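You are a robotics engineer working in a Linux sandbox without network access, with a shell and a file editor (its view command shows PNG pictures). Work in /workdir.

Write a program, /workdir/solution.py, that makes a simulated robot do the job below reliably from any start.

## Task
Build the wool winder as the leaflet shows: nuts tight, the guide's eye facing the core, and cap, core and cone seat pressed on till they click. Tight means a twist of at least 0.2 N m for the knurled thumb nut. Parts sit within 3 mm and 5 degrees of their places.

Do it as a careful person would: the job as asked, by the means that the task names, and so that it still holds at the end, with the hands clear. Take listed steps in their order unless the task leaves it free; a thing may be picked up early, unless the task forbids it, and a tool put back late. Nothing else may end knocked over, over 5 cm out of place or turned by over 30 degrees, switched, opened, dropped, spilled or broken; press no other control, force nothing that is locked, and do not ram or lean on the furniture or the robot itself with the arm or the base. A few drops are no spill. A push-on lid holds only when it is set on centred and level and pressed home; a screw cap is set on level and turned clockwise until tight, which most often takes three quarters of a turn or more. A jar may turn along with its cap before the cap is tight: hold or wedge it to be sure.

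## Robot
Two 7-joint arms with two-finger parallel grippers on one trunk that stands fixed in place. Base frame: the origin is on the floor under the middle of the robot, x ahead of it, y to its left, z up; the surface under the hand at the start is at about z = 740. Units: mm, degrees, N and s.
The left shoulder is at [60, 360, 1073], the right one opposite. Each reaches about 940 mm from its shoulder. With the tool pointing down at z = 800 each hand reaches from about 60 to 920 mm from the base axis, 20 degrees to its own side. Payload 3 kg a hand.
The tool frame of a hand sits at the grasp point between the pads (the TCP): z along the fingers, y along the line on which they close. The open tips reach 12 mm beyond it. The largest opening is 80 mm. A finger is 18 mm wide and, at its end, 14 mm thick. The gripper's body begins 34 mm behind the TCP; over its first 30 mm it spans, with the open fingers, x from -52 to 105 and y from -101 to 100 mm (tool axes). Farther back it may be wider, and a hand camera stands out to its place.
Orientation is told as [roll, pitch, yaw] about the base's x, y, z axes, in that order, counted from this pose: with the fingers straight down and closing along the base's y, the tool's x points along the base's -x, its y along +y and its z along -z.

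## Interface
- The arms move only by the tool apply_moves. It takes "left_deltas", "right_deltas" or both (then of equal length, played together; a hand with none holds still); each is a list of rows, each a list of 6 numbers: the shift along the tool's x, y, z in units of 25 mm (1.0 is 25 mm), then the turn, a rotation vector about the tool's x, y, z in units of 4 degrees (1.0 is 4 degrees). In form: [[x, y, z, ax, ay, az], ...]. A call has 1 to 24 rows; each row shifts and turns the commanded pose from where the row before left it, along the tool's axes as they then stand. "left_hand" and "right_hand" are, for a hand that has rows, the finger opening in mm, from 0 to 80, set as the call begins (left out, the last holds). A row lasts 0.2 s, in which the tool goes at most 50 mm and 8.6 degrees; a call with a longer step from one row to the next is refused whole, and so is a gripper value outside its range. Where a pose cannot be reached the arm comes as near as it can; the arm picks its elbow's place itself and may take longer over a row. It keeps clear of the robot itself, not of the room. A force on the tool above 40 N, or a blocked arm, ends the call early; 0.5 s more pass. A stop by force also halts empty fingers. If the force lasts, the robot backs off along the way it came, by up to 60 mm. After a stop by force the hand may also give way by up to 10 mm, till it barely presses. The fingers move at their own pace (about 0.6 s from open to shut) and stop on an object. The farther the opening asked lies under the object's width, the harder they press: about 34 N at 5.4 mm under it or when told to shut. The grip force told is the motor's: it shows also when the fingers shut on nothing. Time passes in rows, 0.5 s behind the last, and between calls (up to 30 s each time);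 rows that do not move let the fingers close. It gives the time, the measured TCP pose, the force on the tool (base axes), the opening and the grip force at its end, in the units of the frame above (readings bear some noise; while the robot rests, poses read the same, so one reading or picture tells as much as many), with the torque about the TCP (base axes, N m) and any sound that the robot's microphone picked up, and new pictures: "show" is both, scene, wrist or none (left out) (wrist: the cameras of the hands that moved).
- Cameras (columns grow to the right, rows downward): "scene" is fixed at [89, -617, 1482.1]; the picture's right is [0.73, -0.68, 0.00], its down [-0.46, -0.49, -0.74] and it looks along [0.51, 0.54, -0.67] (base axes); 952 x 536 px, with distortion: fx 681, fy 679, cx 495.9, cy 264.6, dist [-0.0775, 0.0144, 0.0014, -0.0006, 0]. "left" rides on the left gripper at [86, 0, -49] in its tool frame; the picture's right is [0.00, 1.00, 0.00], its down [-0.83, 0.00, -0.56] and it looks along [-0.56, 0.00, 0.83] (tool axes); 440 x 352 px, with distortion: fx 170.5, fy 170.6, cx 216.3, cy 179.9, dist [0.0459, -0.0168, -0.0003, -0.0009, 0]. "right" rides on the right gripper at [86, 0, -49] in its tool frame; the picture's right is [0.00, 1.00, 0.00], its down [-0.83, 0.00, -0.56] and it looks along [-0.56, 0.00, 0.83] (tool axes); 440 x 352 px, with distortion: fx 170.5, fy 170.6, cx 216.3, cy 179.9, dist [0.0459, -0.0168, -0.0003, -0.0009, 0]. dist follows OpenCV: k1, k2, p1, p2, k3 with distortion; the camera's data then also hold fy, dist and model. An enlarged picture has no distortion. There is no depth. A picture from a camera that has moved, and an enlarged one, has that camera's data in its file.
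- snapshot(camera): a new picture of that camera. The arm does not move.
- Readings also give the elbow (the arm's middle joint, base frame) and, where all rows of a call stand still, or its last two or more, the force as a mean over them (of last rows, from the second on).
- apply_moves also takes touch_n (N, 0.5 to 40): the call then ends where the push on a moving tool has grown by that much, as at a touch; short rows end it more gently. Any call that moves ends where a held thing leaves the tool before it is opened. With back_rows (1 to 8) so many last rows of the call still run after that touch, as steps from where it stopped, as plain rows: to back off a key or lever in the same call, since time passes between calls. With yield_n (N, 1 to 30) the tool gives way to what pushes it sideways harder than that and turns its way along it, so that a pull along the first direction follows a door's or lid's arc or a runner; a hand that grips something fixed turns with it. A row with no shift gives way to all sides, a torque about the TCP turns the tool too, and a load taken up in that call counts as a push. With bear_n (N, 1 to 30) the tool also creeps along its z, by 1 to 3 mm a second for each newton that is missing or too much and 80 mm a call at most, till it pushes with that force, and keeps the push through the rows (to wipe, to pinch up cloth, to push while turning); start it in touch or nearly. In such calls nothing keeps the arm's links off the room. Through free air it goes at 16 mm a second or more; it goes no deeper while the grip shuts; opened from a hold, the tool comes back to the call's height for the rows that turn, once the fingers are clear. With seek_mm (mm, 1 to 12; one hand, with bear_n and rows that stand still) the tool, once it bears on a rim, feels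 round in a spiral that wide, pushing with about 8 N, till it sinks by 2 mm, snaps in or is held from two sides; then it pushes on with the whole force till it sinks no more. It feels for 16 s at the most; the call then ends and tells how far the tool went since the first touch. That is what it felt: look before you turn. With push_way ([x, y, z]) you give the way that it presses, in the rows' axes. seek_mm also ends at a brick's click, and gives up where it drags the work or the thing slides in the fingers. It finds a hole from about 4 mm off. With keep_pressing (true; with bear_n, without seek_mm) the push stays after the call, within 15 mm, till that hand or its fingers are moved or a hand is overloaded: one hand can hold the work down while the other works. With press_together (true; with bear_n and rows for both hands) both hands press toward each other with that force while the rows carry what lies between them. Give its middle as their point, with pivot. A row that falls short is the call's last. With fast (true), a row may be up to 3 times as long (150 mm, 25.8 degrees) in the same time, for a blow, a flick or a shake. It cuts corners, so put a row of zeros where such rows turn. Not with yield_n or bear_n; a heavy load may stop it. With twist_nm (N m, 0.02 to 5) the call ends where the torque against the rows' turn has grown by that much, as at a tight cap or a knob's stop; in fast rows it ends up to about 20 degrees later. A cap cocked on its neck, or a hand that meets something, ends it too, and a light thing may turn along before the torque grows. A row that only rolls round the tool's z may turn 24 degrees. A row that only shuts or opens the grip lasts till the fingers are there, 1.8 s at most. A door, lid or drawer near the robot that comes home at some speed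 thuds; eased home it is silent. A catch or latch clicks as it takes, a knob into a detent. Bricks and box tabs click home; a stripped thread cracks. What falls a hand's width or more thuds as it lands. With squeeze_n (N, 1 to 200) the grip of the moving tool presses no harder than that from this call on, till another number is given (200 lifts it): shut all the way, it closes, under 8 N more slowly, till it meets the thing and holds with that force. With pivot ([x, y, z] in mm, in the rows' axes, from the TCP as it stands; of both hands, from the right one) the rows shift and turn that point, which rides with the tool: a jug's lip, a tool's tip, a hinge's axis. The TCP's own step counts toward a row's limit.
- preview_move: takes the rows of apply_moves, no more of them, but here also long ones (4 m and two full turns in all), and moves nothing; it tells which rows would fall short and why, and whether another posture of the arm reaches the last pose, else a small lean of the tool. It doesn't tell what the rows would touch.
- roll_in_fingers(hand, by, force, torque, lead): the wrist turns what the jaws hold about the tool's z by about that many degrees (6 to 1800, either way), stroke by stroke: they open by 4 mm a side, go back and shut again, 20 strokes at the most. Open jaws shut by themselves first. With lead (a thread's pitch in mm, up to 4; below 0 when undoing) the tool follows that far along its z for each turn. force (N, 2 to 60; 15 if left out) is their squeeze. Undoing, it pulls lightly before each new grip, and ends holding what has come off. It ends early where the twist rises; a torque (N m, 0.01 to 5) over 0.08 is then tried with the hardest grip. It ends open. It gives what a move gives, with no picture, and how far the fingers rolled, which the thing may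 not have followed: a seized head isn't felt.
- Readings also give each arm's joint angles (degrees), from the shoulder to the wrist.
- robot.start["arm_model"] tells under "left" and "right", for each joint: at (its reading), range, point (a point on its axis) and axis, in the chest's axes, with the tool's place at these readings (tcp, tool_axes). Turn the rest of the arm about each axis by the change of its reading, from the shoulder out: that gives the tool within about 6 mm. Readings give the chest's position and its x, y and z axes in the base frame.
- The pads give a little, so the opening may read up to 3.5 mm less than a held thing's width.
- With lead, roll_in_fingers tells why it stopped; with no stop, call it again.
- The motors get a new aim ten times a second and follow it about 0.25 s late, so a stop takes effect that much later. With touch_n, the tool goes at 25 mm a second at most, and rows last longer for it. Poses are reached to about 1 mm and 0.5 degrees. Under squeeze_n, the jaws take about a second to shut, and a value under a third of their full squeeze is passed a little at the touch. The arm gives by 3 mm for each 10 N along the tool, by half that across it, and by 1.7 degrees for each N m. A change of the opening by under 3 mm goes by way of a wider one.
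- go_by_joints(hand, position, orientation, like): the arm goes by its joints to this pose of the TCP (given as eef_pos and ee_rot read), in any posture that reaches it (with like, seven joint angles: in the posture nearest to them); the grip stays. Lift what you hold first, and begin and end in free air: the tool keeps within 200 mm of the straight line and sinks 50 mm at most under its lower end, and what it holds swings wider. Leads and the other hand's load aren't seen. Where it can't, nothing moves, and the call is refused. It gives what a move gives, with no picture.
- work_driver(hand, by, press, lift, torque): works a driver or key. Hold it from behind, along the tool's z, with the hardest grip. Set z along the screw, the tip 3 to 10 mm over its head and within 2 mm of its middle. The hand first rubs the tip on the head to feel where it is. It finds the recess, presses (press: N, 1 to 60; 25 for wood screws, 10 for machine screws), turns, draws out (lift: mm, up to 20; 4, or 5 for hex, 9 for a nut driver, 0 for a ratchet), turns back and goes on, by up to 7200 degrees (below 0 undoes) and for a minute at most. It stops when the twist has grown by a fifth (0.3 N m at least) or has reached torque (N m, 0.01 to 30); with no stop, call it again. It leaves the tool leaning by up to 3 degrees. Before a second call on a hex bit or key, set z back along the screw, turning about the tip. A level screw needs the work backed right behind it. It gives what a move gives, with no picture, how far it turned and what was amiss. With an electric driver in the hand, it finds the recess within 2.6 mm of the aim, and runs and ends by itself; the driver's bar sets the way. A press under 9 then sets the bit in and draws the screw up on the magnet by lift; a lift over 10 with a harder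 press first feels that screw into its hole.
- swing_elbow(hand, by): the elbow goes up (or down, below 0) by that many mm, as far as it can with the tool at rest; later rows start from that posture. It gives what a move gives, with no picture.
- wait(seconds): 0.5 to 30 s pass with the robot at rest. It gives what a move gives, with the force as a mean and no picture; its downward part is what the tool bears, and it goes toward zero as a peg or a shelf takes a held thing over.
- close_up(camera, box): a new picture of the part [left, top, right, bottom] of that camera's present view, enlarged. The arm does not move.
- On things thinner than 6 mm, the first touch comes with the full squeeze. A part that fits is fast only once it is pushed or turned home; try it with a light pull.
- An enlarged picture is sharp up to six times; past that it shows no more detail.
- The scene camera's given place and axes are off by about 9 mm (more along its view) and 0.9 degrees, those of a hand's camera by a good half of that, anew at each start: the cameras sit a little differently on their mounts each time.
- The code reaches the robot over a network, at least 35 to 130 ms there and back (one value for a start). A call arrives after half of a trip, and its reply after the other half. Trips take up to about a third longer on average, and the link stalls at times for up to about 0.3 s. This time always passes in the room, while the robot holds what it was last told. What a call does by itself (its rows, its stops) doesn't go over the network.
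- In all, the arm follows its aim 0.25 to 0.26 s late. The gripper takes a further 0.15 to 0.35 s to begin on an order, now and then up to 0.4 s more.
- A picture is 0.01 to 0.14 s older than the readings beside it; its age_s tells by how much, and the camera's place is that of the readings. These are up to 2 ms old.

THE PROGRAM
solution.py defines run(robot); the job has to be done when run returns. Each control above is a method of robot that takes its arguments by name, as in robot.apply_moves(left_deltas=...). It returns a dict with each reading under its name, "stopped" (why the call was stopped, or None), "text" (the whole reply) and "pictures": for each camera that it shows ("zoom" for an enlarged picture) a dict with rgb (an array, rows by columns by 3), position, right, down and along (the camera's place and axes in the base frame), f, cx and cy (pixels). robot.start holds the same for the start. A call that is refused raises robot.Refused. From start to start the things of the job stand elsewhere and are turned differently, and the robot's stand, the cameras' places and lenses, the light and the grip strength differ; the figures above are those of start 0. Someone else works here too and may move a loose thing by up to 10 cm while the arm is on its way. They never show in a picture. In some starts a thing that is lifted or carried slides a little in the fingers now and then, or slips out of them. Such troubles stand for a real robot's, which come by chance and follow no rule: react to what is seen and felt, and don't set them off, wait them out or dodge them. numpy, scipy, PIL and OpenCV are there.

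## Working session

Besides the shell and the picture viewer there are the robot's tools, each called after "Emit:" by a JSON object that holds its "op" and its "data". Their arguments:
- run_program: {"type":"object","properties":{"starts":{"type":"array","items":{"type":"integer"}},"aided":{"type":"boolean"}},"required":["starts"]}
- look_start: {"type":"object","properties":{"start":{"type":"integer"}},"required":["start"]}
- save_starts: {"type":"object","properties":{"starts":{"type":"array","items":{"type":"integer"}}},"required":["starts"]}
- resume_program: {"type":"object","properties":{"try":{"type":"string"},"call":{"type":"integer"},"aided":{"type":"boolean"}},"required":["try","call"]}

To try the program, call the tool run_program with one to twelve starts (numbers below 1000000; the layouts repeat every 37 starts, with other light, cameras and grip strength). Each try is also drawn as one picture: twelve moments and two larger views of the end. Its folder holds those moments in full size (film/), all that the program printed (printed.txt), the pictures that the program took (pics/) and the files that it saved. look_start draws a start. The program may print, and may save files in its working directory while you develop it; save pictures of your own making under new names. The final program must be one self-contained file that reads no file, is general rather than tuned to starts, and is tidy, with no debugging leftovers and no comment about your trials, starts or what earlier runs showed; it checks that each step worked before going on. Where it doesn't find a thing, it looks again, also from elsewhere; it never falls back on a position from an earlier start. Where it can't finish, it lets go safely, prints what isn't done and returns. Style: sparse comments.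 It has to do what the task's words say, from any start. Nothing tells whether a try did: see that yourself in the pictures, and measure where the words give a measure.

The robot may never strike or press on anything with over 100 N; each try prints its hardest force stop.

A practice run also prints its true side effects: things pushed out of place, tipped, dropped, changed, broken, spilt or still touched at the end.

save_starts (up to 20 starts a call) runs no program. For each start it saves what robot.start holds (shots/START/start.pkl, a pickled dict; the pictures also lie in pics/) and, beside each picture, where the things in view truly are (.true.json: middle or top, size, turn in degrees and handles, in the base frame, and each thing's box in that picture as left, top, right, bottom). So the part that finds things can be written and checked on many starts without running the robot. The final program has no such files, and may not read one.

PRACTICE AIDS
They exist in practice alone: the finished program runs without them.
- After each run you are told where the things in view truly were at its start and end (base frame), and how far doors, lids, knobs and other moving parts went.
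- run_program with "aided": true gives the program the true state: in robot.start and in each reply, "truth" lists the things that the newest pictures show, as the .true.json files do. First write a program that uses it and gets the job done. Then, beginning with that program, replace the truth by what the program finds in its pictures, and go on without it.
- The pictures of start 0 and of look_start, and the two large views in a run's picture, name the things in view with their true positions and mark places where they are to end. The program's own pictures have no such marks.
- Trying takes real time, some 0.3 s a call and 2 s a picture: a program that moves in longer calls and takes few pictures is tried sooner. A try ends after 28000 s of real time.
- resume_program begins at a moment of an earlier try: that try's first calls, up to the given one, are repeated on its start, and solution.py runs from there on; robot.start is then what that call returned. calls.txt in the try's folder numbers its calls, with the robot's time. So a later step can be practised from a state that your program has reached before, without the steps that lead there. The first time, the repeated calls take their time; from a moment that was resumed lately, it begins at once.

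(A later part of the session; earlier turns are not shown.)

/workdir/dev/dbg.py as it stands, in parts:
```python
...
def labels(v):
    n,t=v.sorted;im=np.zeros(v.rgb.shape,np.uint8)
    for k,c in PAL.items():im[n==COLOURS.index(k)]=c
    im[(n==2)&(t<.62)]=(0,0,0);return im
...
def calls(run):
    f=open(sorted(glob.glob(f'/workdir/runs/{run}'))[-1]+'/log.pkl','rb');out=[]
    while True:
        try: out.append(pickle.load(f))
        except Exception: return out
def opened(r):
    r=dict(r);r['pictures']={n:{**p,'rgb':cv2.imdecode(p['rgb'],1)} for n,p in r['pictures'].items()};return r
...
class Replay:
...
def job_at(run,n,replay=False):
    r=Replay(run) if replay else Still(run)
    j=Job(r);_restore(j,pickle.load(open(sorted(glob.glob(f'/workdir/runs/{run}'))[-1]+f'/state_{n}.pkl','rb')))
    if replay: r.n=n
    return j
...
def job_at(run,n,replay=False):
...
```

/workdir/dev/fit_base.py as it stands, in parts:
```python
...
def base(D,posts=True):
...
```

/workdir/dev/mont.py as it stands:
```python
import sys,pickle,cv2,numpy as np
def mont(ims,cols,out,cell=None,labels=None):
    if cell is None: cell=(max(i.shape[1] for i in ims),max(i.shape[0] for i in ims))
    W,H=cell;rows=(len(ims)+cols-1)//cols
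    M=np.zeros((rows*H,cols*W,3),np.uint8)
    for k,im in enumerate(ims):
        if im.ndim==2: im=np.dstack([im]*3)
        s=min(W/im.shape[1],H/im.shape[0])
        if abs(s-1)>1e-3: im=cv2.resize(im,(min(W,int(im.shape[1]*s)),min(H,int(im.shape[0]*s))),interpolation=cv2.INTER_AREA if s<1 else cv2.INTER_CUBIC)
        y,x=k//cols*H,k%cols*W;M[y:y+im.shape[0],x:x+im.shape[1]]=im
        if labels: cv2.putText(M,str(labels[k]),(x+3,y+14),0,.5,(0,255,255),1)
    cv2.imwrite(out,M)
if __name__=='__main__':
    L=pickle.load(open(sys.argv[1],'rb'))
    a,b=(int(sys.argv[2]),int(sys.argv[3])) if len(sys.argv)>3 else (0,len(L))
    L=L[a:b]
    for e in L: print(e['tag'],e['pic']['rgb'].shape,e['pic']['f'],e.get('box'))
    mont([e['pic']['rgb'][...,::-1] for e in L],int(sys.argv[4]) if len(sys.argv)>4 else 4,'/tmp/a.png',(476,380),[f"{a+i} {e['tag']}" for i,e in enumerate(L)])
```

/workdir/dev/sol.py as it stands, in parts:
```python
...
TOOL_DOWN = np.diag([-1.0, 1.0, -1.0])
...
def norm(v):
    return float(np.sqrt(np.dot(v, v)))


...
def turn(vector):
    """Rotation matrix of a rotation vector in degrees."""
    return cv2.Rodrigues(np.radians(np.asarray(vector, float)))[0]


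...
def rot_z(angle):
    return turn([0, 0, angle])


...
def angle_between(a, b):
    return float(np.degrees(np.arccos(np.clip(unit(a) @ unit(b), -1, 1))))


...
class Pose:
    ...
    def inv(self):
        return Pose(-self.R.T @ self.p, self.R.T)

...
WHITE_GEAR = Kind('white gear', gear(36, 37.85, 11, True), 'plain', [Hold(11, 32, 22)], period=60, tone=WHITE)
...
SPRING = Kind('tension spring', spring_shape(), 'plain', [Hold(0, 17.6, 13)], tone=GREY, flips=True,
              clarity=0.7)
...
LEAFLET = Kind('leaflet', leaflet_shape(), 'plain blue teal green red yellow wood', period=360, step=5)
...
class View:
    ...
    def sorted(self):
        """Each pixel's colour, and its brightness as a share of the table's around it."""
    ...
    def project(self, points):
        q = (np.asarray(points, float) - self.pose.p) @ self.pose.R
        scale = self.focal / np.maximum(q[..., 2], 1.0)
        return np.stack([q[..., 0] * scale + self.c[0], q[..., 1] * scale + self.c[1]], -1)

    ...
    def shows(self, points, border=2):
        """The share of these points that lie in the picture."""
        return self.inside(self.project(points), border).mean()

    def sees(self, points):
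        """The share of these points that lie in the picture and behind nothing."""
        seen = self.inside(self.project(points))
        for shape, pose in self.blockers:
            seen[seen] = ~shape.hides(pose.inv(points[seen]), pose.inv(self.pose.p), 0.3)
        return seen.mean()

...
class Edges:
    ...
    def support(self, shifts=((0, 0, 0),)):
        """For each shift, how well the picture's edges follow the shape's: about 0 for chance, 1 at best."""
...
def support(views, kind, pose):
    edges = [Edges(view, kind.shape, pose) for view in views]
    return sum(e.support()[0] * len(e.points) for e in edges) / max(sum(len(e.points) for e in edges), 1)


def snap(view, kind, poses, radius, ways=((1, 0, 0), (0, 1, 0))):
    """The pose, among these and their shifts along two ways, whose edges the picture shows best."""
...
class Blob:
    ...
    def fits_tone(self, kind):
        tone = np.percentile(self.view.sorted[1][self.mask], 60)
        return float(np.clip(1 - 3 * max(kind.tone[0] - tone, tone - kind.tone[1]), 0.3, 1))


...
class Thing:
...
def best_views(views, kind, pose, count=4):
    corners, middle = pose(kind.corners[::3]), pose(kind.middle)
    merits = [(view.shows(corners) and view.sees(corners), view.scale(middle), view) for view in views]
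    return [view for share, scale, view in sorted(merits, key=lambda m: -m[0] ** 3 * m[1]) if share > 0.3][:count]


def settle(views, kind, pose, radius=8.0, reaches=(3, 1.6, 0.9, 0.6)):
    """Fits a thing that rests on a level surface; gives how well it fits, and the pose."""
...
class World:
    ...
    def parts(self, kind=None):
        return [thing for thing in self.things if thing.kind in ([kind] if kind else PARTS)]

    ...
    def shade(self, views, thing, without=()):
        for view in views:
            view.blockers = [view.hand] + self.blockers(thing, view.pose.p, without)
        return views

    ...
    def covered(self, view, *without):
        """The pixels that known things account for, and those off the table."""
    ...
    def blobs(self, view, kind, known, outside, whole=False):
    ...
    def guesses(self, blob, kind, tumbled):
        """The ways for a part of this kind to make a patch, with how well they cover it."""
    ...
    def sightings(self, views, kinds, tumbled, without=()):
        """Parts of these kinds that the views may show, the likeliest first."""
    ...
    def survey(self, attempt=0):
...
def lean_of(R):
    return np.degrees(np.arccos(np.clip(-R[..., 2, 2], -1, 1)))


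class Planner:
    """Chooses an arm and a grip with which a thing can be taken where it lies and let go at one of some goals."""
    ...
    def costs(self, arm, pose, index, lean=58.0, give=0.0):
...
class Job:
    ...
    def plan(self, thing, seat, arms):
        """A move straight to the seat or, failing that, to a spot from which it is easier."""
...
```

```bash
cd /workdir/dev; export OMP_NUM_THREADS=1 OPENBLAS_NUM_THREADS=1; cat > t.py <<'E'
from dbg import *
L=calls('017_start0')
for i in (529,531,532,533,534,535):
    n,k,r=L[i]
    print(i,n,{a:(np.array(b).shape if 'deltas' in a else b) for a,b in k.items()})
    print('   ',r['text'][:900].replace('\n',' | '))
print(np.array(L[531][1]['right_deltas']))
E
python t.py
```

```text
529 apply_moves {'right_deltas': (3, 6)}
    clock: 855.6 | left_eef_pos: [430.6, 479.8, 1032.6] | left_ee_rot: [0.0, 0.5, -0.1] | left_contact_force: [0.5, 0.0, -0.3] | left_wrist_torque: [0.0, 0.05, 0.02] | left_gripper_width: 37.8 | left_grip_force: 0.1 | left_joint angles: [-11.9, -25.0, -5.8, 150.1, -3.2, 55.4, -15.4] | left_elbow: [-0.8, 356.5, 1394.8] | right_eef_pos: [554.5, 54.1, 908.7] | right_ee_rot: [0.1, -0.5, 89.8] | right_contact_force: [0.1, 0.3, -0.3] | right_wrist_torque: [-0.03, -0.01, 0.0] | right_gripper_width: 16.6 | right_grip_force: 0.0 | right_joint angles: [159.1, -81.2, -91.1, 99.8, -81.3, 86.9, -11.3] | right_elbow: [382.5, -393.9, 1119.9] | right joints allow a turn about the tool's z of: [130.0, -190.0] | chest position: [0.2, -0.1, 1073.1] | chest axes: [[1.0, 0.0, -0.0001], [0.0, 1.0, 0.0], [0.0001, 0.0, 1.0]] | stops so far: 1, the hardest at 40 N
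531 apply_moves {'right_deltas': (7, 6), 'right_hand': 80.0}
    clock: 858.0 | left_eef_pos: [430.4, 480.0, 1032.7] | left_ee_rot: [0.0, 0.5, -0.1] | left_contact_force: [0.2, 0.3, -0.4] | left_wrist_torque: [0.0, 0.04, 0.0] | left_gripper_width: 37.8 | left_grip_force: 0.1 | left_joint angles: [-11.9, -25.0, -5.8, 150.1, -3.2, 55.4, -15.4] | left_elbow: [-0.8, 356.5, 1394.8] | right_eef_pos: [549.1, 60.6, 920.4] | right_ee_rot: [-2.3, 7.6, 102.2] | right_contact_force: [-0.2, 0.1, -0.2] | right_wrist_torque: [0.02, 0.0, -0.02] | right_gripper_width: 79.6 | right_grip_force: 0.0 | right_joint angles: [163.8, -77.9, -91.4, 97.5, -83.1, 93.4, -21.6] | right_elbow: [380.0, -367.7, 1138.4] | right hand out of reach, approached as far as the arm can: row 5 (row 5: joint 1 at its end (1 is at the shoulder); short by 9.0 mm and 8.0 degrees) | right joints allow a turn about the tool's z of: [140.0, -180.0] | chest position: [-0.0, -0.1, 1073.1] | chest axes: [[1.0, 0.0001, 0.0001], [-0.0001, 1.0,
532 apply_moves {'left_deltas': (1, 6)}
    clock: 858.8 | left_eef_pos: [430.5, 480.0, 1032.6] | left_ee_rot: [0.0, 0.5, -0.1] | left_contact_force: [-0.2, -0.4, -0.4] | left_mean force: [0.06, 0.36, 0.28] | left_wrist_torque: [0.01, 0.05, -0.02] | left_gripper_width: 37.8 | left_grip_force: 0.1 | left_joint angles: [-11.9, -25.0, -5.8, 150.1, -3.2, 55.4, -15.4] | left_elbow: [-0.8, 356.5, 1394.8] | right_eef_pos: [549.0, 60.5, 920.3] | right_ee_rot: [-2.3, 7.6, 102.2] | right_contact_force: [-0.1, 0.2, -0.1] | right_mean force: [-0.09, -0.05, 0.22] | right_wrist_torque: [0.03, -0.01, -0.02] | right_gripper_width: 79.6 | right_grip_force: 0.1 | right_joint angles: [163.8, -77.9, -91.3, 97.5, -83.1, 93.4, -21.5] | right_elbow: [380.0, -367.7, 1138.4] | left joints allow a turn about the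 tool's z of: [240.0, -180.0] | chest position: [0.1, -0.1, 1073.1] | chest axes: [[1.0, 0.0, 0.0], [0.0, 1.0, 0.0], [0.0, 0.0, 1.0]] | stops so far: 1, the hardest at 40 N
533 go_by_joints {'hand': 'left', 'position': [430.0, 480.0, 1030.0], 'orientation': [0.0, 0.0, 0.0], 'like': [18.0, -25.0, 0.0, 148.0, 0.0, 57.0, 18.0]}
    clock: 860.1 | left_eef_pos: [430.0, 479.6, 1030.4] | left_ee_rot: [0.0, -0.1, -0.1] | left_contact_force: [0.5, 0.7, -0.7] | left_wrist_torque: [0.0, -0.01, -0.01] | left_gripper_width: 37.8 | left_grip_force: 0.1 | left_joint angles: [5.8, -27.2, -23.3, 150.5, -12.7, 55.4, -7.9] | left_elbow: [-13.7, 399.4, 1388.2] | right_eef_pos: [549.2, 60.4, 920.4] | right_ee_rot: [-2.3, 7.6, 102.2] | right_contact_force: [-0.2, 0.3, -0.3] | right_wrist_torque: [0.03, 0.01, 0.02] | right_gripper_width: 79.6 | right_grip_force: 0.0 | right_joint angles: [163.8, -77.9, -91.3, 97.5, -83.1, 93.4, -21.5] | right_elbow: [380.0, -367.7, 1138.4] | chest position: [0.1, -0.1, 1073.1] | chest axes: [[1.0, 0.0, 0.0], [0.0, 1.0, 0.0001], [0.0, -0.0001, 1.0]] | stops so far: 1, the hardest at 40 N
534 apply_moves {'right_deltas': (3, 6)}
    clock: 861.5 | left_eef_pos: [429.9, 479.8, 1030.3] | left_ee_rot: [0.0, -0.1, 0.0] | left_contact_force: [-0.6, 1.1, 0.0] | left_wrist_torque: [-0.01, -0.02, 0.02] | left_gripper_width: 37.8 | left_grip_force: 0.0 | left_joint angles: [5.8, -27.2, -23.2, 150.5, -12.7, 55.3, -7.9] | left_elbow: [-13.7, 399.4, 1388.2] | right_eef_pos: [549.0, 59.2, 1011.3] | right_ee_rot: [-2.3, 7.6, 102.2] | right_contact_force: [-0.6, 1.1, 0.3] | right_wrist_torque: [0.01, -0.02, 0.01] | right_gripper_width: 79.6 | right_grip_force: 0.0 | right_joint angles: [163.9, -62.5, -92.4, 94.4, -68.1, 91.7, -25.6] | right_elbow: [354.7, -358.0, 1215.7] | right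 joints allow a turn about the tool's z of: [140.0, -180.0] | chest position: [-0.0, 0.0, 1073.1] | chest axes: [[1.0, 0.0, 0.0001], [0.0, 1.0, 0.0], [-0.0001, 0.0, 1.0]] | stops so far: 1, the hardest at 40 N
535 go_by_joints {'hand': 'right', 'position': [430.0, -480.0, 1030.0], 'orientation': [0.0, 0.0, 0.0], 'like': [-18.0, -25.0, 0.0, 148.0, 0.0, 57.0, -18.0]}
    clock: 867.4 | left_eef_pos: [430.1, 479.9, 1030.2] | left_ee_rot: [0.0, -0.1, 0.0] | left_contact_force: [-0.1, 0.5, -0.7] | left_wrist_torque: [0.0, 0.0, 0.03] | left_gripper_width: 37.8 | left_grip_force: 0.0 | left_joint angles: [5.8, -27.2, -23.3, 150.5, -12.7, 55.3, -7.9] | left_elbow: [-11.3, 398.0, 1388.6] | right_eef_pos: [430.4, -480.0, 1030.2] | right_ee_rot: [0.1, -0.2, 0.2] | right_contact_force: [0.0, -0.3, -0.2] | right_wrist_torque: [0.04, -0.03, 0.02] | right_gripper_width: 79.6 | right_grip_force: 0.1 | right_joint angles: [-19.3, -25.1, 1.3, 150.8, 0.9, 54.1, -18.8] | right_elbow: [2.8, -337.9, 1392.3] | chest position: [0.1, -0.2, 1073.1] | chest axes: [[1.0, 0.0, 0.0], [0.0, 1.0, 0.0001], [0.0, -0.0001, 1.0]] | stops so far: 1, the hardest at 40 N
[[-0.01  0.   -0.66  0.    0.    0.  ]
 [ 0.    0.    0.    0.    0.    0.  ]
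 [-0.2   0.12  0.01  0.52  1.04 -1.72]
 [-0.22  0.1   0.09  0.39  1.1  -1.72]
 [-0.25  0.08  0.17  0.25  1.14 -1.72]
 [-0.41  0.08  0.75  0.12  1.16 -1.72]
 [-0.15  0.01  0.16  0.01  0.46 -0.69]]
```

```bash
cd /workdir/dev; export OMP_NUM_THREADS=1 OPENBLAS_NUM_THREADS=1; cat > t.py <<'E'
from dbg import *
L=calls('017_start12')
seen=[]
for i,(n,k,r) in enumerate(L):
    for t in r.get('truth') or []:
        if 'spring' in t['name']:
            c=np.array(t['centre'])
            if not seen or norm(c-seen[-1])>2: seen.append(c); print(i,c,{a:b for a,b in t.items() if a not in('name','centre','box')})
ims=[]
for i in (409,415,422,477):
    ims.append(opened(L[i][2])['pictures']['zoom']['rgb'][...,::-1])
cv2.imwrite('/tmp/a.png',np.hstack([cv2.resize(x,(440,352)) for x in ims]))
for run in ('017_start0','017_start3','017_start12','017_start14'):
    L=calls(run)
    ns=sorted(int(x.split('_')[-1][:-4]) for x in glob.glob(f'/workdir/runs/{run}/state_*'))
    print(run)
    for s in('left','right'):
        out=[]
        for n in ns:
            m=n
            while s+'_joint angles' not in L[m][2]: m-=1
            q=L[m][2][s+'_joint angles']; out.append('%d/%d/%d'%(q[0],q[2],q[4]))
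        print('  ',s,' '.join(out))
    print([ (i,r['stopped'][:60]) for i,(n,k,r) in enumerate(L) if r.get('stopped') and 'force' in r['stopped']])
E
python t.py
```

```text
0 [ 711. -207.  757.] {'size': [13.0, 13.0, 18.0], 'yaw': -33.0, 'tilt': 0, 'foot_top_z': [748.0, 766.0]}
413 [ 709. -208.  757.] {'size': [13.0, 13.0, 18.0], 'yaw': -32.0, 'tilt': 0, 'foot_top_z': [748.0, 766.0]}
414 [573. -34. 842.] {'size': [13.0, 13.0, 18.0], 'yaw': 43.0, 'tilt': 0, 'foot_top_z': [833.0, 851.0]}
416 [545. -33. 838.] {'size': [13.0, 13.0, 18.0], 'yaw': 44.0, 'tilt': 11, 'foot_top_z': [827.0, 849.0]}
417 [546. -36. 839.] {'size': [13.0, 13.0, 18.0], 'yaw': 44.0, 'tilt': 12, 'foot_top_z': [828.0, 850.0]}
418 [544. -35. 839.] {'size': [13.0, 13.0, 18.0], 'yaw': 44.0, 'tilt': 11, 'foot_top_z': [828.0, 849.0]}
419 [546. -35. 800.] {'size': [13.0, 13.0, 18.0], 'yaw': 44.0, 'tilt': 11, 'foot_top_z': [790.0, 811.0]}
420 [486. -36. 747.] {'size': [13.0, 13.0, 18.0], 'yaw': 91.0, 'tilt': 90, 'foot_top_z': [738.0, 756.0]}
017_start0
   left -35/16/9 -6/27/-24 0/25/-24 7/22/-21 14/0/-1 -15/48/-22 -8/34/-32 -20/35/-29 6/9/-7 18/15/-12 18/15/-14 -15/-2/-1 -13/-4/-2 -13/-4/-2 -13/-4/-2 -13/-4/-2 -13/-4/-2 0/4/-5 -13/-4/-2 -14/-4/-2 22/17/-13 -11/-5/-3 -11/-5/-3 -11/-5/-3
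   right 17/6/-6 -9/-8/-4 -9/-8/-4 -9/-8/-4 -9/-8/-4 -9/-8/-4 -9/-8/-4 -9/-8/-4 -9/-8/-4 -9/-8/-4 -9/-8/-4 14/33/-15 50/-15/53 60/-28/26 59/-27/25 64/-35/26 65/-32/30 36/-51/-34 67/-34/31 150/-118/-63 47/-60/-45 149/-107/-67 149/-111/-72 163/-91/-83
[(46, 'stopped in row 3 (left hand): the force on the tool changed '), (73, 'stopped in row 11 (left hand): the force on the tool changed'), (88, 'stopped in row 8 (left hand): the force on the tool changed '), (106, 'stopped in row 8 (left hand): the force on the tool changed '), (135, 'stopped in row 5 (left hand): the force on the tool changed '), (196, 'stopped in row 6 (left hand): the force on the tool changed '), (302, 'stopped in row 5 (right hand): the force on the tool changed'), (334, 'stopped in row 3 (right hand): the force on the tool changed'), (335, 'stopped in row 2 (right hand): the force on the tool passed '), (352, 'stopped in row 8 (right hand): the force on the tool changed'), (395, 'stopped in row 6 (left hand): the force on the tool changed '), (513, 'stopped in row 5 (right hand): the force on the tool changed')]
017_start3
   left -1/41/-35 -25/36/-32 -19/35/-33 -18/38/-36 -30/34/-31 -11/37/-36 -22/37/-34 -31/36/-28 -1/7/-5 10/14/-10 15/9/-8 -12/25/-25 -33/16/8 -33/14/8 -20/30/-18 -18/29/-19 -14/36/-17 -17/23/-28 -2/32/-31 -3/33/-30 -5/35/-29 -2/33/-23 -33/15/8 -33/15/8
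   right -37/19/10 -37/19/10 -37/19/9 -37/19/9 -37/19/9 -37/18/9 -37/18/9 -36/18/9 -36/18/9 -36/18/9 -36/18/9 -36/18/9 -13/37/14 23/31/-29 -27/9/5 -27/9/5 -27/9/5 -27/9/5 -27/9/5 -27/9/5 -27/9/5 -27/9/5 22/19/-16 17/18/-18
[(46, 'stopped in row 18 (left hand): the force on the tool changed'), (59, 'stopped in row 3 (left hand): the force on the tool changed '), (74, 'stopped in row 4 (left hand): the force on the tool changed '), (114, 'stopped in row 12 (left hand): the force on the tool changed'), (129, 'stopped in row 6 (left hand): the force on the tool changed '), (190, 'stopped in row 3 (left hand): the force on the tool changed '), (252, 'stopped in row 11 (left hand): the force on the tool changed'), (288, 'stopped in row 4 (right hand): the force on the tool changed'), (304, 'stopped in row 4 (left hand): the force on the tool changed '), (310, 'stopped in row 15 (left hand): the force on the tool changed'), (322, 'stopped in row 7 (left hand): the force on the tool changed '), (337, 'stopped in row 8 (left hand): the force on the tool changed '), (351, 'stopped in row 13 (left hand): the force on the tool changed'), (377, 'stopped in row 5 (left hand): the force on the tool changed '), (495, 'stopped in row 5 (right hand): the force on the tool changed')]
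017_start12
   left 3/44/-34 -11/32/-29 -8/35/-35 -3/34/-33 -24/38/-37 -1/38/-38 -13/39/-37 -15/32/-29 14/38/-39 -24/39/-32 -4/19/-14 -25/7/3 16/18/-19 -28/10/5 16/18/-17 -18/0/0 -16/-1/0 4/16/-11 4/16/-10 -17/0/0 -17/0/0 12/25/-21 -27/9/5 -27/9/5 -27/9/5 10/29/-23 35/30/-17 -30/12/6
   right -61/42/25 -61/42/25 -61/42/25 -61/42/25 -61/41/25 -61/41/25 -61/41/24 -61/41/24 -61/42/26 -61/42/26 -61/41/25 -47/39/-42 -62/43/26 -7/48/-45 -19/1/0 36/7/0 33/3/-2 1/-19/-10 1/-19/-10 115/-80/140 77/-56/46 -19/1/0 -22/39/-39 -24/42/-36 -15/49/-47 -12/-5/-2 -55/37/21 -12/39/-14
[(49, 'stopped in row 19 (left hand): the force on the tool changed'), (75, 'stopped in row 13 (left hand): the force on the tool changed'), (87, 'stopped in row 8 (left hand): the force on the tool changed '), (102, 'stopped in row 8 (left hand): the force on the tool changed '), (150, 'stopped in row 6 (left hand): the force on the tool changed '), (224, 'stopped in row 6 (right hand): the force on the tool changed'), (315, 'stopped in row 3 (right hand): the force on the tool changed'), (331, 'stopped in row 4 (left hand): the force on the tool changed '), (337, 'stopped in row 16 (left hand): the force on the tool changed'), (354, 'stopped in row 4 (right hand): the force on the tool changed'), (401, 'stopped in row 8 (right hand): the force on the tool changed')]
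017_start14
   left -29/11/6 -41/23/12 36/19/-92 -6/32/-31 4/27/-27 9/25/-24 -1/21/-19 44/-10/-5 12/16/-14 -16/-2/0 -16/-2/0 8/10/-8 19/0/0 -2/-15/-8 29/6/-5 -3/-13/-7 -1/-15/-8 -1/-15/-8 -1/-15/-8 -1/-15/-8 -1/-15/-8 -1/-15/-8 9/-2/3 -3/-15/-8 -3/-15/-8 32/7/-6 0/-17/-9 0/-17/-9
   right -18/39/-37 -32/13/7 -34/16/8 -34/16/8 -34/16/8 -34/16/8 -34/16/8 -34/16/8 -33/15/8 -5/19/-33 19/30/-32 -28/10/6 -28/10/5 9/21/-19 -21/3/2 11/34/-25 8/29/-26 20/26/-23 8/28/-21 -1/14/-25 -6/19/-20 5/21/-20 -22/4/2 8/18/-16 6/18/-13 -24/6/3 10/16/-12 3/18/-17
[(136, 'stopped in row 4 (left hand): the force on the tool changed '), (161, 'stopped in row 3 (left hand): the force on the tool changed '), (176, 'stopped in row 3 (left hand): the force on the tool changed '), (191, 'stopped in row 14 (left hand): the force on the tool changed'), (207, 'stopped in row 14 (left hand): the force on the tool changed'), (221, 'stopped in row 8 (left hand): the force on the tool changed '), (223, 'stopped in row 3 (left hand): the force on the tool changed '), (239, 'stopped in row 4 (right hand): the force on the tool changed'), (252, 'stopped in row 4 (right hand): the force on the tool changed'), (266, 'stopped in row 3 (left hand): the force on the tool changed '), (332, 'stopped in row 6 (right hand): the force on the tool changed'), (397, 'stopped in row 9 (right hand): the force on the tool changed'), (419, 'stopped in row 4 (right hand): the force on the tool changed'), (434, 'stopped in row 4 (right hand): the force on the tool changed'), (454, 'stopped in row 6 (right hand): the force on the tool passed '), (464, 'stopped in row 9 (right hand): the force on the tool changed'), (465, 'stopped in row 2 (right hand): the force on the tool passed '), (483, 'stopped in row 3 (right hand): the force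 on the tool changed'), (513, 'stopped in row 5 (left hand): the force on the tool changed '), (632, 'stopped in row 3 (right hand): the force on the tool changed')]
```

View /tmp/a.png

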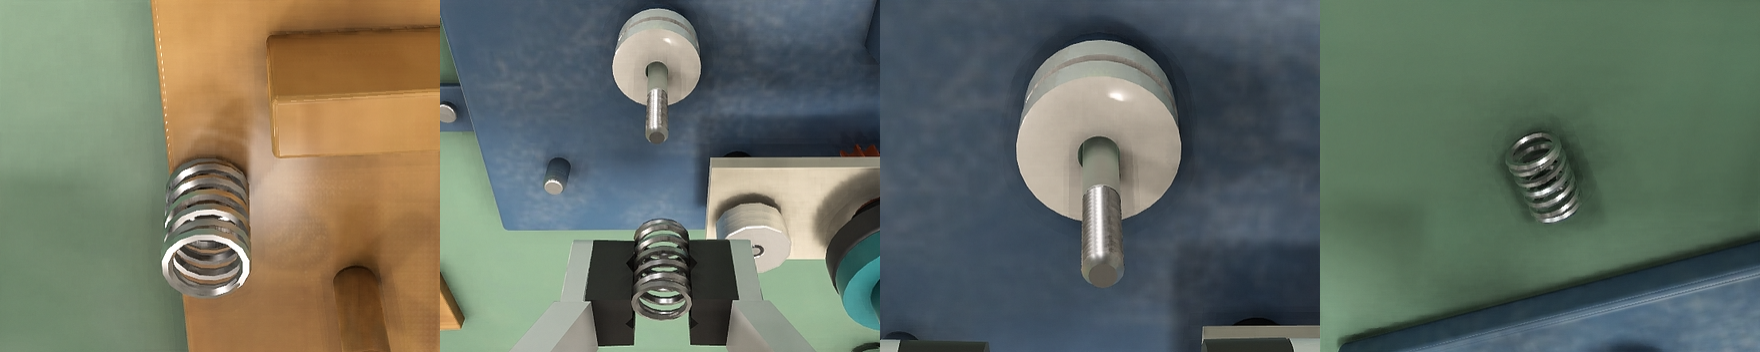

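```bash
cd /workdir/dev; export OMP_NUM_THREADS=1 OPENBLAS_NUM_THREADS=1; cat > slides.py <<'E'
from dbg import *
import os
def tool(r,s):
    return Pose(r[s+'_eef_pos'],Rotation.from_euler('xyz',r[s+'_ee_rot'],degrees=True).as_matrix()@TOOL_DOWN)
for d in sorted(sum((glob.glob(f'/workdir/runs/{a}*') for a in sys.argv[1:]),[])):
    run=os.path.basename(d)
    if not os.path.exists(d+'/log.pkl'):continue
    L=calls(run);out=[];n=0
    for s in('left','right'):
        held=None
        for i,(nm,k,r) in enumerate(L):
            if nm!='apply_moves' or not r.get('truth'):continue
            T=tool(r,s)
            if k.get(s+'_hand')==0 and k.get('squeeze_n')==200 and r[s+'_gripper_width']>3:
                t=min(r['truth'],key=lambda t:norm(T.p-t['centre']))
                if norm(T.p-t['centre'])<60: held=(t['name'],T.inv(t['centre']),t['tilt'],T.axis);n+=1
                continue
            if s+'_hand' in k and k[s+'_hand']>0 or 'touch_n' in k or 'bear_n' in k: held=None
            if held:
                ts=[t for t in r['truth'] if t['name']==held[0]]
                if not ts:continue
                t=min(ts,key=lambda t:norm(T.p-t['centre']));q=T.inv(t['centre'])
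                if norm(q-held[1])>2.2 or abs(t['tilt']-held[2])>2.5+angle_between(T.axis,held[3]):
                    out.append(f'{i} {s[0]} {held[0]} {np.round(q-held[1],1)} tilt {held[2]}->{t["tilt"]} w {r[s+"_gripper_width"]}');held=(held[0],q,t['tilt'],T.axis)
                    if r[s+'_gripper_width']<3:held=None
    print(run,n,'grips');[print('    ',x) for x in out]
E
python slides.py 008 009 010 011 012 013 016 017
```

```text
Traceback (most recent call last):
  File "/workdir/dev/slides.py", line 11, in <module>
    for i,(nm,k,r) in enumerate(L):
          ^^^^^^^^
ValueError: too many values to unpack (expected 3)
```

```bash
cd /workdir/dev; export OMP_NUM_THREADS=1 OPENBLAS_NUM_THREADS=1; sed -i 's/    L=calls(run);out=\[\];n=0/    L=calls(run);out=[];n=0\n    if not L or len(L[0])!=3:continue/' slides.py; python slides.py 008 009 010 011 012 013 016 017
```

```text
013_start0 0 grips
013_start12 0 grips
013_start15 0 grips
013_start17 0 grips
013_start18 0 grips
013_start3 0 grips
013_start7 0 grips
013_start8 0 grips
016_start15 2 grips
016_start17 7 grips
016_start18 3 grips
016_start3 2 grips
017_start0 19 grips
     258 r red crank [-0.2  0.2  0.7] tilt 24->0 w 27.7
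     279 r black platter [ 0.3 -0.2  0.6] tilt 0->94 w 22.0
     282 r black platter [ 0.7 -0.2 -0. ] tilt 94->0 w 21.9
017_start12 18 grips
     126 l knurled thumb nut [-168.6   65.9   80.3] tilt 0->0 w 0.0
     279 l black spacer [-2.8  0.2  0.1] tilt 0->0 w 25.6
017_start14 21 grips
     160 l yellow gear [-1.6 -0.2  0.1] tilt 0->8 w 17.0
     392 r red crank [0.1 0.2 0.4] tilt 23->0 w 27.7
017_start3 19 grips
     247 l red crank [-0.8  0.2  0.4] tilt 17->1 w 28.1
     504 r yarn guide [0.5 0.1 3.3] tilt 0->2 w 4.4
```

```bash
cd /workdir/runs; grep -E "^\[1(5[0-9]|6[0-9]) " 017_start14/notes.txt | cut -c1-200; echo; grep -E "^\[(49[5-9]|5[0-9][0-9]) " 017_start3/notes.txt | cut -c1-200; echo; grep -E "^\[(21[0-9]|2[2-6][0-9]|44[0-9]|4[56][0-9]) " 017_start14/notes.txt | cut -c1-200; cd ../dev; cat > t.py <<'E'
from dbg import *
L=calls('017_start14')
for i in range(152,166):
    n,k,r=L[i]
    t=[t for t in r.get('truth') or [] if 'yellow' in t['name']]
    print(i,n,{a:(np.array(b).shape if 'deltas' in a else b) for a,b in k.items()},r.get('left_eef_pos'),r.get('left_ee_rot'),[(x['centre'],x['tilt']) for x in t])
E
python t.py
```

```text
[152 199s]   verify white gear 0.8 [0.12 0.45 0.72] turn -0.26
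[152 199s] == fit yellow gear
[154 202s] examine yellow gear ((yellow gear 0.78)) [0.24 1.1  0.02]
[154 202s] grasp left yellow gear tcp in part [ 0.  0. 25.] lean 0.0 roll (338.66 -113.41) q7 -98.7
[157 207s]   shut 17.0 error [1.   1.47 1.69] force [-0.3 -0.1  0.2]
[159 211s]   load (0.65 0.53) [ 0.09 -0.67 -0.35] [-0.29 -0.03 -0.39]
[159 211s]   base shift True [-0.33  0.76  0.  ]
[159 211s]   verify white gear 0.94 [-0.45  0.62  0.01] turn -29.94
[161 214s]   lowered 33.25 force [-0.4  0.3  0.4] off [-0.67 -0.29]
[162 220s]   sought 0.54 force [ 0.3  0.8 -0.3] off [0.75 0.12] clock: 220.4
[165 223s]   verify yellow gear 0.76 [ 0.44 -0.01  0.29] turn -2.7
[165 223s] == fit orange gear
[167 226s] examine orange gear ((orange gear 0.74)) [-0.35  0.36  0.06]
[167 226s] grasp left orange gear tcp in part [ 0.  0. 27.] lean 0.0 roll (512.2 -100.61) q7 -88.8

[495 850s]   lowered 1.0 force [-0.1  0.6 -2. ] off [0.   0.09]
[498 852s]   verify cone seat 0.72 [ 0.07  0.31 -0.17] turn 0.0
[498 852s] == fit yarn guide
[500 856s] examine yarn guide ((yarn guide 0.64)) [-0.14  2.41  0.01]
[500 856s] grasp right yarn guide tcp in part [  0.   0. 113.] lean 0.0 roll (637.22 15.93) q7 17.1
[503 861s]   shut 4.4 error [-1.3  -0.54 -0.36] force [ 0.6 -0.6 -0.6]
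[505 865s]   load (0.66 0.62) [ 2.41 -0.01  1.16] [-0.07  1.24  0.15]
[505 865s]   base shift True [ 0.02 -0.29 -0.  ]
[509 870s]   lowered 1.35 force [-1.2 -1.8  5.4] off [ 0.58 -0.46]
[512 873s]   verify yarn guide 0.62 [ 0.06 -0.53  0.34] turn 1.64
[514 876s]   verify yarn guide 0.56 [0.22 0.29 0.35] turn -2.4

[210 290s]   verify spacer 0.69 [ 0.43  0.03 -0.14] turn 0.0
[210 290s] == fit gear cover
[212 294s] examine gear cover ((gear cover 0.93)) [-0.96 -0.42  0.09]
[212 294s] grasp left gear cover tcp in part [48.  0. 10.] lean 0.0 roll (660.39 -82.33) q7 -76.1
[215 300s]   shut 51.7 error [ 0.25 -0.35  0.68] force [-0.1  0.4  0.1]
[217 303s]   load (0.62 0.56) [ 1.71 -0.15 -1.06] [ 0.04 -0.15  0.7 ]
[217 303s]   base shift True [-0.75  0.39 -0.  ]
[217 303s]   verify white gear 0.69 [-1.05  0.3   0.04] turn -19.3
[217 303s]   verify yellow gear 0.4 [-0.37 -0.41  0.04] turn -0.46
[217 303s]   verify orange gear 0.52 [-0.17 -1.43 -0.17] turn -0.61
[217 303s]   verify spacer 0.83 [ 0.29  0.1  -0.04] turn -0.0
[221 309s]   lowered 23.17 force [-0.1 -0.1  0. ] off [-1.02 -0.93]
[222 314s]   sought 13.83 force [-0.3  0.8  1.4] off [-1.22  1.84] clock: 314.3
[223 315s]   lowered 12.24 force [ 1.6 -0.6  0. ] off [-0.84  1.57]
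[224 320s]   sought 0.83 force [-1.2  0.1  2.8] off [1.36 2.38] clock: 319.7
[227 322s]   verify gear cover 0.84 [0.28 1.16 0.22] turn -0.25
[227 322s] == fit thumb nut
[230 330s] examine thumb nut ((thumb nut 0.77) (tension disc 0.42)) [-0.46  0.06 -0.06]
[230 330s] grasp right thumb nut tcp in part [ 0.   0.  17.2] lean 8.0 roll (672.12 -24.54) q7 -12.0
[233 335s]   shut 26.2 error [0.37 0.99 0.16] force [ 0.1  0.3 -0.6]
[235 338s]   load (0.69 0.63) [-0.47  0.22  0.72] [-0.   -0.17  0.  ]
[239 343s] set down thumb nut -0.61 [ 440.68 -200.83  747.49]
[241 345s] == fit thumb nut
[243 349s] examine thumb nut ((thumb nut 0.85) (tension disc 0.46)) [-0.65  0.46 -0.04]
[243 349s] grasp right thumb nut tcp in part [ 0.   0.  15.2] lean 0.0 roll (656.31 -27.64) q7 -15.5
[246 353s]   shut 25.7 error [-1.    0.29  0.21] force [0.  0.3 0.2]
[248 357s]   load (0.69 0.64) [-0.01 -0.04  0.47] [ 0.  -0.6 -0. ]
[252 362s] set down thumb nut -0.6 [500.29 120.25 747.5 ]
[254 364s] == fit thumb nut
[257 371s] examine thumb nut ((thumb nut 0.85)) [-0.87 -0.04 -0.  ]
[257 371s] grasp left thumb nut tcp in part [ 0.   0.  15.2] lean 0.0 roll (427.21 -16.38) q7 -6.2
[260 376s]   shut 25.5 error [ 1.78 -0.21  0.4 ] force [0.  0.8 0.1]
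[262 379s]   load (0.67 0.61) [ 0.29 -0.68  0.14] [-0.13  0.18  0.  ]
[262 379s]   base shift True [-0.32  0.67 -0.  ]
[266 383s]   lowered 15.71 force [-0.2 -0.4  1.6] off [0.86 0.5 ]
[267 388s]   sought 5.7 force [ 2.1 -0.5 -0.6] off [-0.96 -1.42] clock: 387.7
[440 713s] examine core ((core 0.73)) [-0.03 -0.26 -0.11]
[440 713s] grasp right core tcp in part [ 0.  0. 77.] lean 0.0 roll (540.91 -101.43) q7 -92.0
[443 718s]   shut 28.7 error [ 0.64  0.93 -0.3 ] force [-0.2 -0.9  0.4]
[445 722s]   load (0.61 0.55) [-0.53 -0.42  0.47] [ 0.12  0.66 -0.  ]
[445 722s]   base shift True [ 0.22 -0.9  -0.  ]
[445 722s]   verify platter 0.67 [ 0.12  0.26 -0.15] turn 0.0
[447 725s]   lowered -0.2 force [-0.8 -1.1  2.7] off [-0.15  0.68]
[450 728s]   verify core 0.7 [-0.78  0.76  0.32] turn -0.0
[450 728s] == fit tension disc
[452 731s] examine tension disc ((thumb nut 0.47) (tension disc 0.95)) [ 0.4  -0.17  0.01]
[452 731s] grasp right tension disc tcp in part [ 0.   0.  13.2] lean 0.0 roll (411.74 -88.66) q7 -73.5
[454 734s] TROUBLE the fingers met something at the tension disc ((left [ 431.3  478.5 1029.9] None) (right [ 524.3 -223.1  752.3] stopped in row 6 (right hand): the force on the tool passed its limit
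[455 735s] == fit tension disc
[457 737s] examine tension disc ((tension disc 0.95)) [-0.21 -0.03 -0.  ]
[457 737s] grasp right tension disc tcp in part [ 0.   0.  13.2] lean 0.0 roll (411.55 -88.66) q7 -73.3
[460 742s]   shut 27.1 error [ 0.05 -0.11 -0.13] force [ 0.   0.3 -0.4]
[462 744s]   load (0.69 0.63) [-0.3  -0.14  0.09] [-0.01 -0.21  0.  ]
[462 744s]   base shift False [0. 0. 0.]
[464 747s]   lowered 25.64 force [-0.2  0.4  0.3] off [-0.13 -0.27]
[465 752s]   sought -2.76 force [-0.6 -0.3 -0.1] off [-0.29 -0.11] clock: 752.1
[468 754s]   verify tension disc 0.93 [-0.11  0.18  0.19] turn 0.0
[468 754s] == fit tension disc
152 close_up {'camera': 'left', 'box': [144, 131, 281, 241]} None None [([471.0, 344.0, 751.0], 0)]
153 apply_moves {'left_deltas': (12, 6), 'left_hand': 50.0} [471.7, 344.7, 807.2] [-0.2, 0.1, -115.6] [([471.0, 344.0, 751.0], 0)]
154 close_up {'camera': 'left', 'box': [155, 146, 266, 235]} None None [([471.0, 344.0, 751.0], 0)]
155 apply_moves {'left_deltas': (2, 6), 'left_hand': 30.0} [472.1, 346.4, 792.3] [-0.2, 0.1, -115.6] [([471.0, 344.0, 751.0], 0)]
156 apply_moves {'left_deltas': (6, 6), 'touch_n': 12} [472.0, 346.9, 766.8] [-0.1, 0.1, -115.6] [([471.0, 344.0, 751.0], 0)]
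157 apply_moves {'left_deltas': (1, 6), 'squeeze_n': 200, 'left_hand': 0.0} [472.0, 347.0, 766.7] [-0.2, 0.1, -115.6] [([471.0, 345.0, 751.0], 0)]
158 apply_moves {'left_deltas': (17, 6)} [641.8, 16.9, 823.5] [-0.1, 0.0, -141.8] [([640.0, 15.0, 808.0], 0)]
159 close_up {'camera': 'left', 'box': [100, 121, 319, 296]} None None [([640.0, 15.0, 808.0], 0)]
160 apply_moves {'left_deltas': (3, 6)} [673.3, 41.1, 816.8] [-0.6, -0.1, -142.4] [([670.0, 39.0, 801.0], 8)]
161 apply_moves {'left_deltas': (10, 6), 'touch_n': 7.0} [673.0, 41.0, 813.5] [-0.7, -0.1, -142.4] [([670.0, 39.0, 798.0], 7)]
162 apply_moves {'left_deltas': (2, 6), 'bear_n': 10, 'seek_mm': 4} [674.2, 41.7, 780.8] [0.1, -0.1, -142.4] [([672.0, 40.0, 765.0], 0)]
163 apply_moves {'left_deltas': (1, 6), 'left_hand': 29.0} [674.3, 41.7, 780.7] [0.1, -0.1, -142.4] [([672.0, 40.0, 765.0], 0)]
164 apply_moves {'left_deltas': (3, 6)} [674.0, 41.9, 822.3] [0.1, -0.1, -142.4] [([672.0, 40.0, 765.0], 0)]
165 close_up {'camera': 'left', 'box': [164, 153, 257, 228]} None None [([672.0, 40.0, 765.0], 0)]
```

```bash
cd /workdir/dev; export OMP_NUM_THREADS=1 OPENBLAS_NUM_THREADS=1; cat > t.py <<'E'
from dbg import *
r=Replay('017_start14');j=Job(r);w=j.world
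views=w.survey()
c=np.array([936,287,750.])
print([ (t.kind.name,t.centre) for t in w.things if norm(t.centre-c)<200])
ims=[]
for v in views:
    if v.shows(c[None]):
        known,outside=w.covered(v)
        bl=list(w.blobs(v,WHITE_GEAR,known,outside))
        im=v.rgb[...,::-1].copy();lab=labels(v);lab[known]=(128,0,128);lab[outside]//=2
        print(v.project(c),[b.centre for b in bl])
        ims+= [im,lab]
cv2.imwrite('/tmp/a.png',np.hstack(ims[:4]))
E
python t.py
```

```text
study [('crank', 0.75)] [ 769.91 -231.78  763.19] [ 0.22 -0.33  0.92]
[('stand', array([795.21, 259.07, 747.03])), ('gear cover', array([795.19, 263.02, 757.03])), ('spacer', array([888.98, 391.8 , 752.5 ]))]
[387.28 308.5 ] [array([387.65, 307.6 ]), array([27.79, 39.91]), array([219.45,  54.7 ])]
[ 34.3  309.16] [array([ 34.75, 307.88])]
```

View /tmp/a.png

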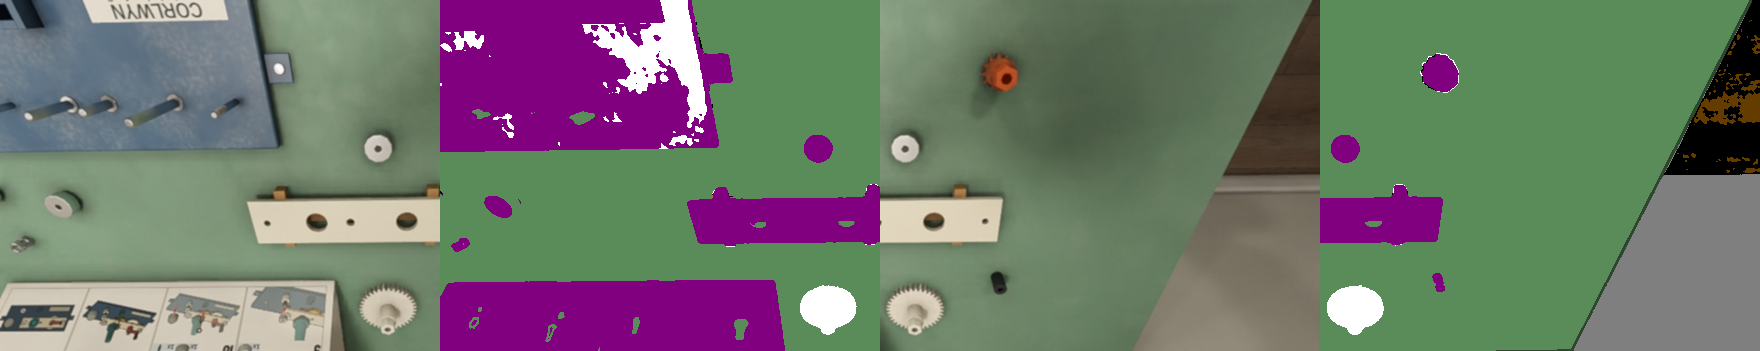

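```bash
cd /workdir/dev; export OMP_NUM_THREADS=1 OPENBLAS_NUM_THREADS=1; cat > t.py <<'E'
from dbg import *
r=Replay('017_start14');j=Job(r);w=j.world
views=w.survey()
c=np.array([936,287,750.])
print('leaflet',w.parts(LEAFLET)[0].pose.p,w.parts(LEAFLET)[0].pose.yaw)
for v in views:
    if v.shows(c[None]):
        known,outside=w.covered(v)
        for b in w.blobs(v,WHITE_GEAR,known,outside):
            if norm(b.centre-v.project(c))>10: continue
            for ov,pose,_,kind in w.guesses(b,WHITE_GEAR,False):
                t=Thing(kind,pose);w.shade(views,t)
                print(ov,pose.p,[ (x.shows(t.corners),x.sees(t.corners)) for x in views if x.shows(t.corners)], b.fits_tone(kind))
                near=best_views(views,kind,pose)
                print(len(near),support(near[:1],kind,snap(near[0],kind,[pose],5.0)),settle(near,kind,pose,6.0,(1.6,.9))[0])
for t in w.sightings(views,[WHITE_GEAR],False): print(t.centre,t.scores.values())
print([(t.kind.name,t.centre) for t in w.parts(WHITE_GEAR)])
E
python t.py
```

```text
study [('crank', 0.75)] [ 769.91 -231.78  763.19] [ 0.22 -0.33  0.92]
leaflet [894.5   9.  740. ] -90.0
0.9550941574118783 [938.67 287.33 740.  ] [(np.float64(1.0), np.float64(1.0)), (np.float64(1.0), np.float64(1.0)), (np.float64(0.19), np.float64(0.02))] 1.0
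2 0.03506839 0.19104746
0.9539126260201632 [938.3  287.42 740.  ] [(np.float64(1.0), np.float64(1.0)), (np.float64(1.0), np.float64(1.0)), (np.float64(0.19), np.float64(0.02))] 1.0
2 0.0383796 0.19071531
[]
```

```bash
cd /workdir/dev; export OMP_NUM_THREADS=1 OPENBLAS_NUM_THREADS=1; ls ../runs/017_start12/state_* | tr '\n' ' '; cat > t.py <<'E'
from dbg import *
j=job_at('017_start12',470);w=j.world
print('base',w.base.pose.p,w.base.pose.yaw)
seat=next(s for s in j.seats if s.kind is SPRING)
for at in ([485.7,-36.3],[400,-200],[450,200]):
  for yaw in (0,45,90,135):
    R=rot_z(yaw)@turn([0,90,0]);t=Thing(SPRING,Pose(np.r_[at,746.5]-R@SPRING.middle,R));w.things.append(t)
    t0=time.time();m=j.plan(t,seat,w.arms)
    P=Planner(w,t);c=[np.isfinite(P.costs(a,t.pose,slice(None))[0]).sum() for a in w.arms]
    print(at,yaw,c,m and (m.arm.side,m.grip.inv.p,lean_of((t.pose@m.grip.inv).R),m.goal and lean_of((m.goal@m.grip.inv).R),m.then is not None),round(time.time()-t0,1))
    w.things.remove(t)
E
python t.py
```

```text
../runs/017_start12/state_106.pkl ../runs/017_start12/state_120.pkl ../runs/017_start12/state_126.pkl ../runs/017_start12/state_139.pkl ../runs/017_start12/state_153.pkl ../runs/017_start12/state_203.pkl ../runs/017_start12/state_206.pkl ../runs/017_start12/state_210.pkl ../runs/017_start12/state_227.pkl ../runs/017_start12/state_282.pkl ../runs/017_start12/state_297.pkl ../runs/017_start12/state_319.pkl ../runs/017_start12/state_334.pkl ../runs/017_start12/state_338.pkl ../runs/017_start12/state_356.pkl ../runs/017_start12/state_37.pkl ../runs/017_start12/state_370.pkl ../runs/017_start12/state_385.pkl ../runs/017_start12/state_390.pkl ../runs/017_start12/state_391.pkl ../runs/017_start12/state_405.pkl ../runs/017_start12/state_429.pkl ../runs/017_start12/state_441.pkl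 ../runs/017_start12/state_470.pkl ../runs/017_start12/state_52.pkl ../runs/017_start12/state_65.pkl ../runs/017_start12/state_78.pkl ../runs/017_start12/state_91.pkl base [622.06 150.43 740.14] -90.01134557620713
[485.7, -36.3] 0 [np.int64(16), np.int64(16)] None 0.7
[485.7, -36.3] 45 [np.int64(16), np.int64(16)] None 1.1
[485.7, -36.3] 90 [np.int64(8), np.int64(8)] None 0.5
[485.7, -36.3] 135 [np.int64(16), np.int64(16)] None 1.4
[400, -200] 0 [np.int64(16), np.int64(16)] None 1.3
[400, -200] 45 [np.int64(16), np.int64(8)] None 1.1
[400, -200] 90 [np.int64(8), np.int64(8)] None 0.8
[400, -200] 135 [np.int64(16), np.int64(16)] None 1.2
[450, 200] 0 [np.int64(16), np.int64(16)] None 1.2
[450, 200] 45 [np.int64(16), np.int64(16)] None 1.5
[450, 200] 90 [np.int64(8), np.int64(8)] None 0.9
[450, 200] 135 [np.int64(8), np.int64(16)] None 1.0
```

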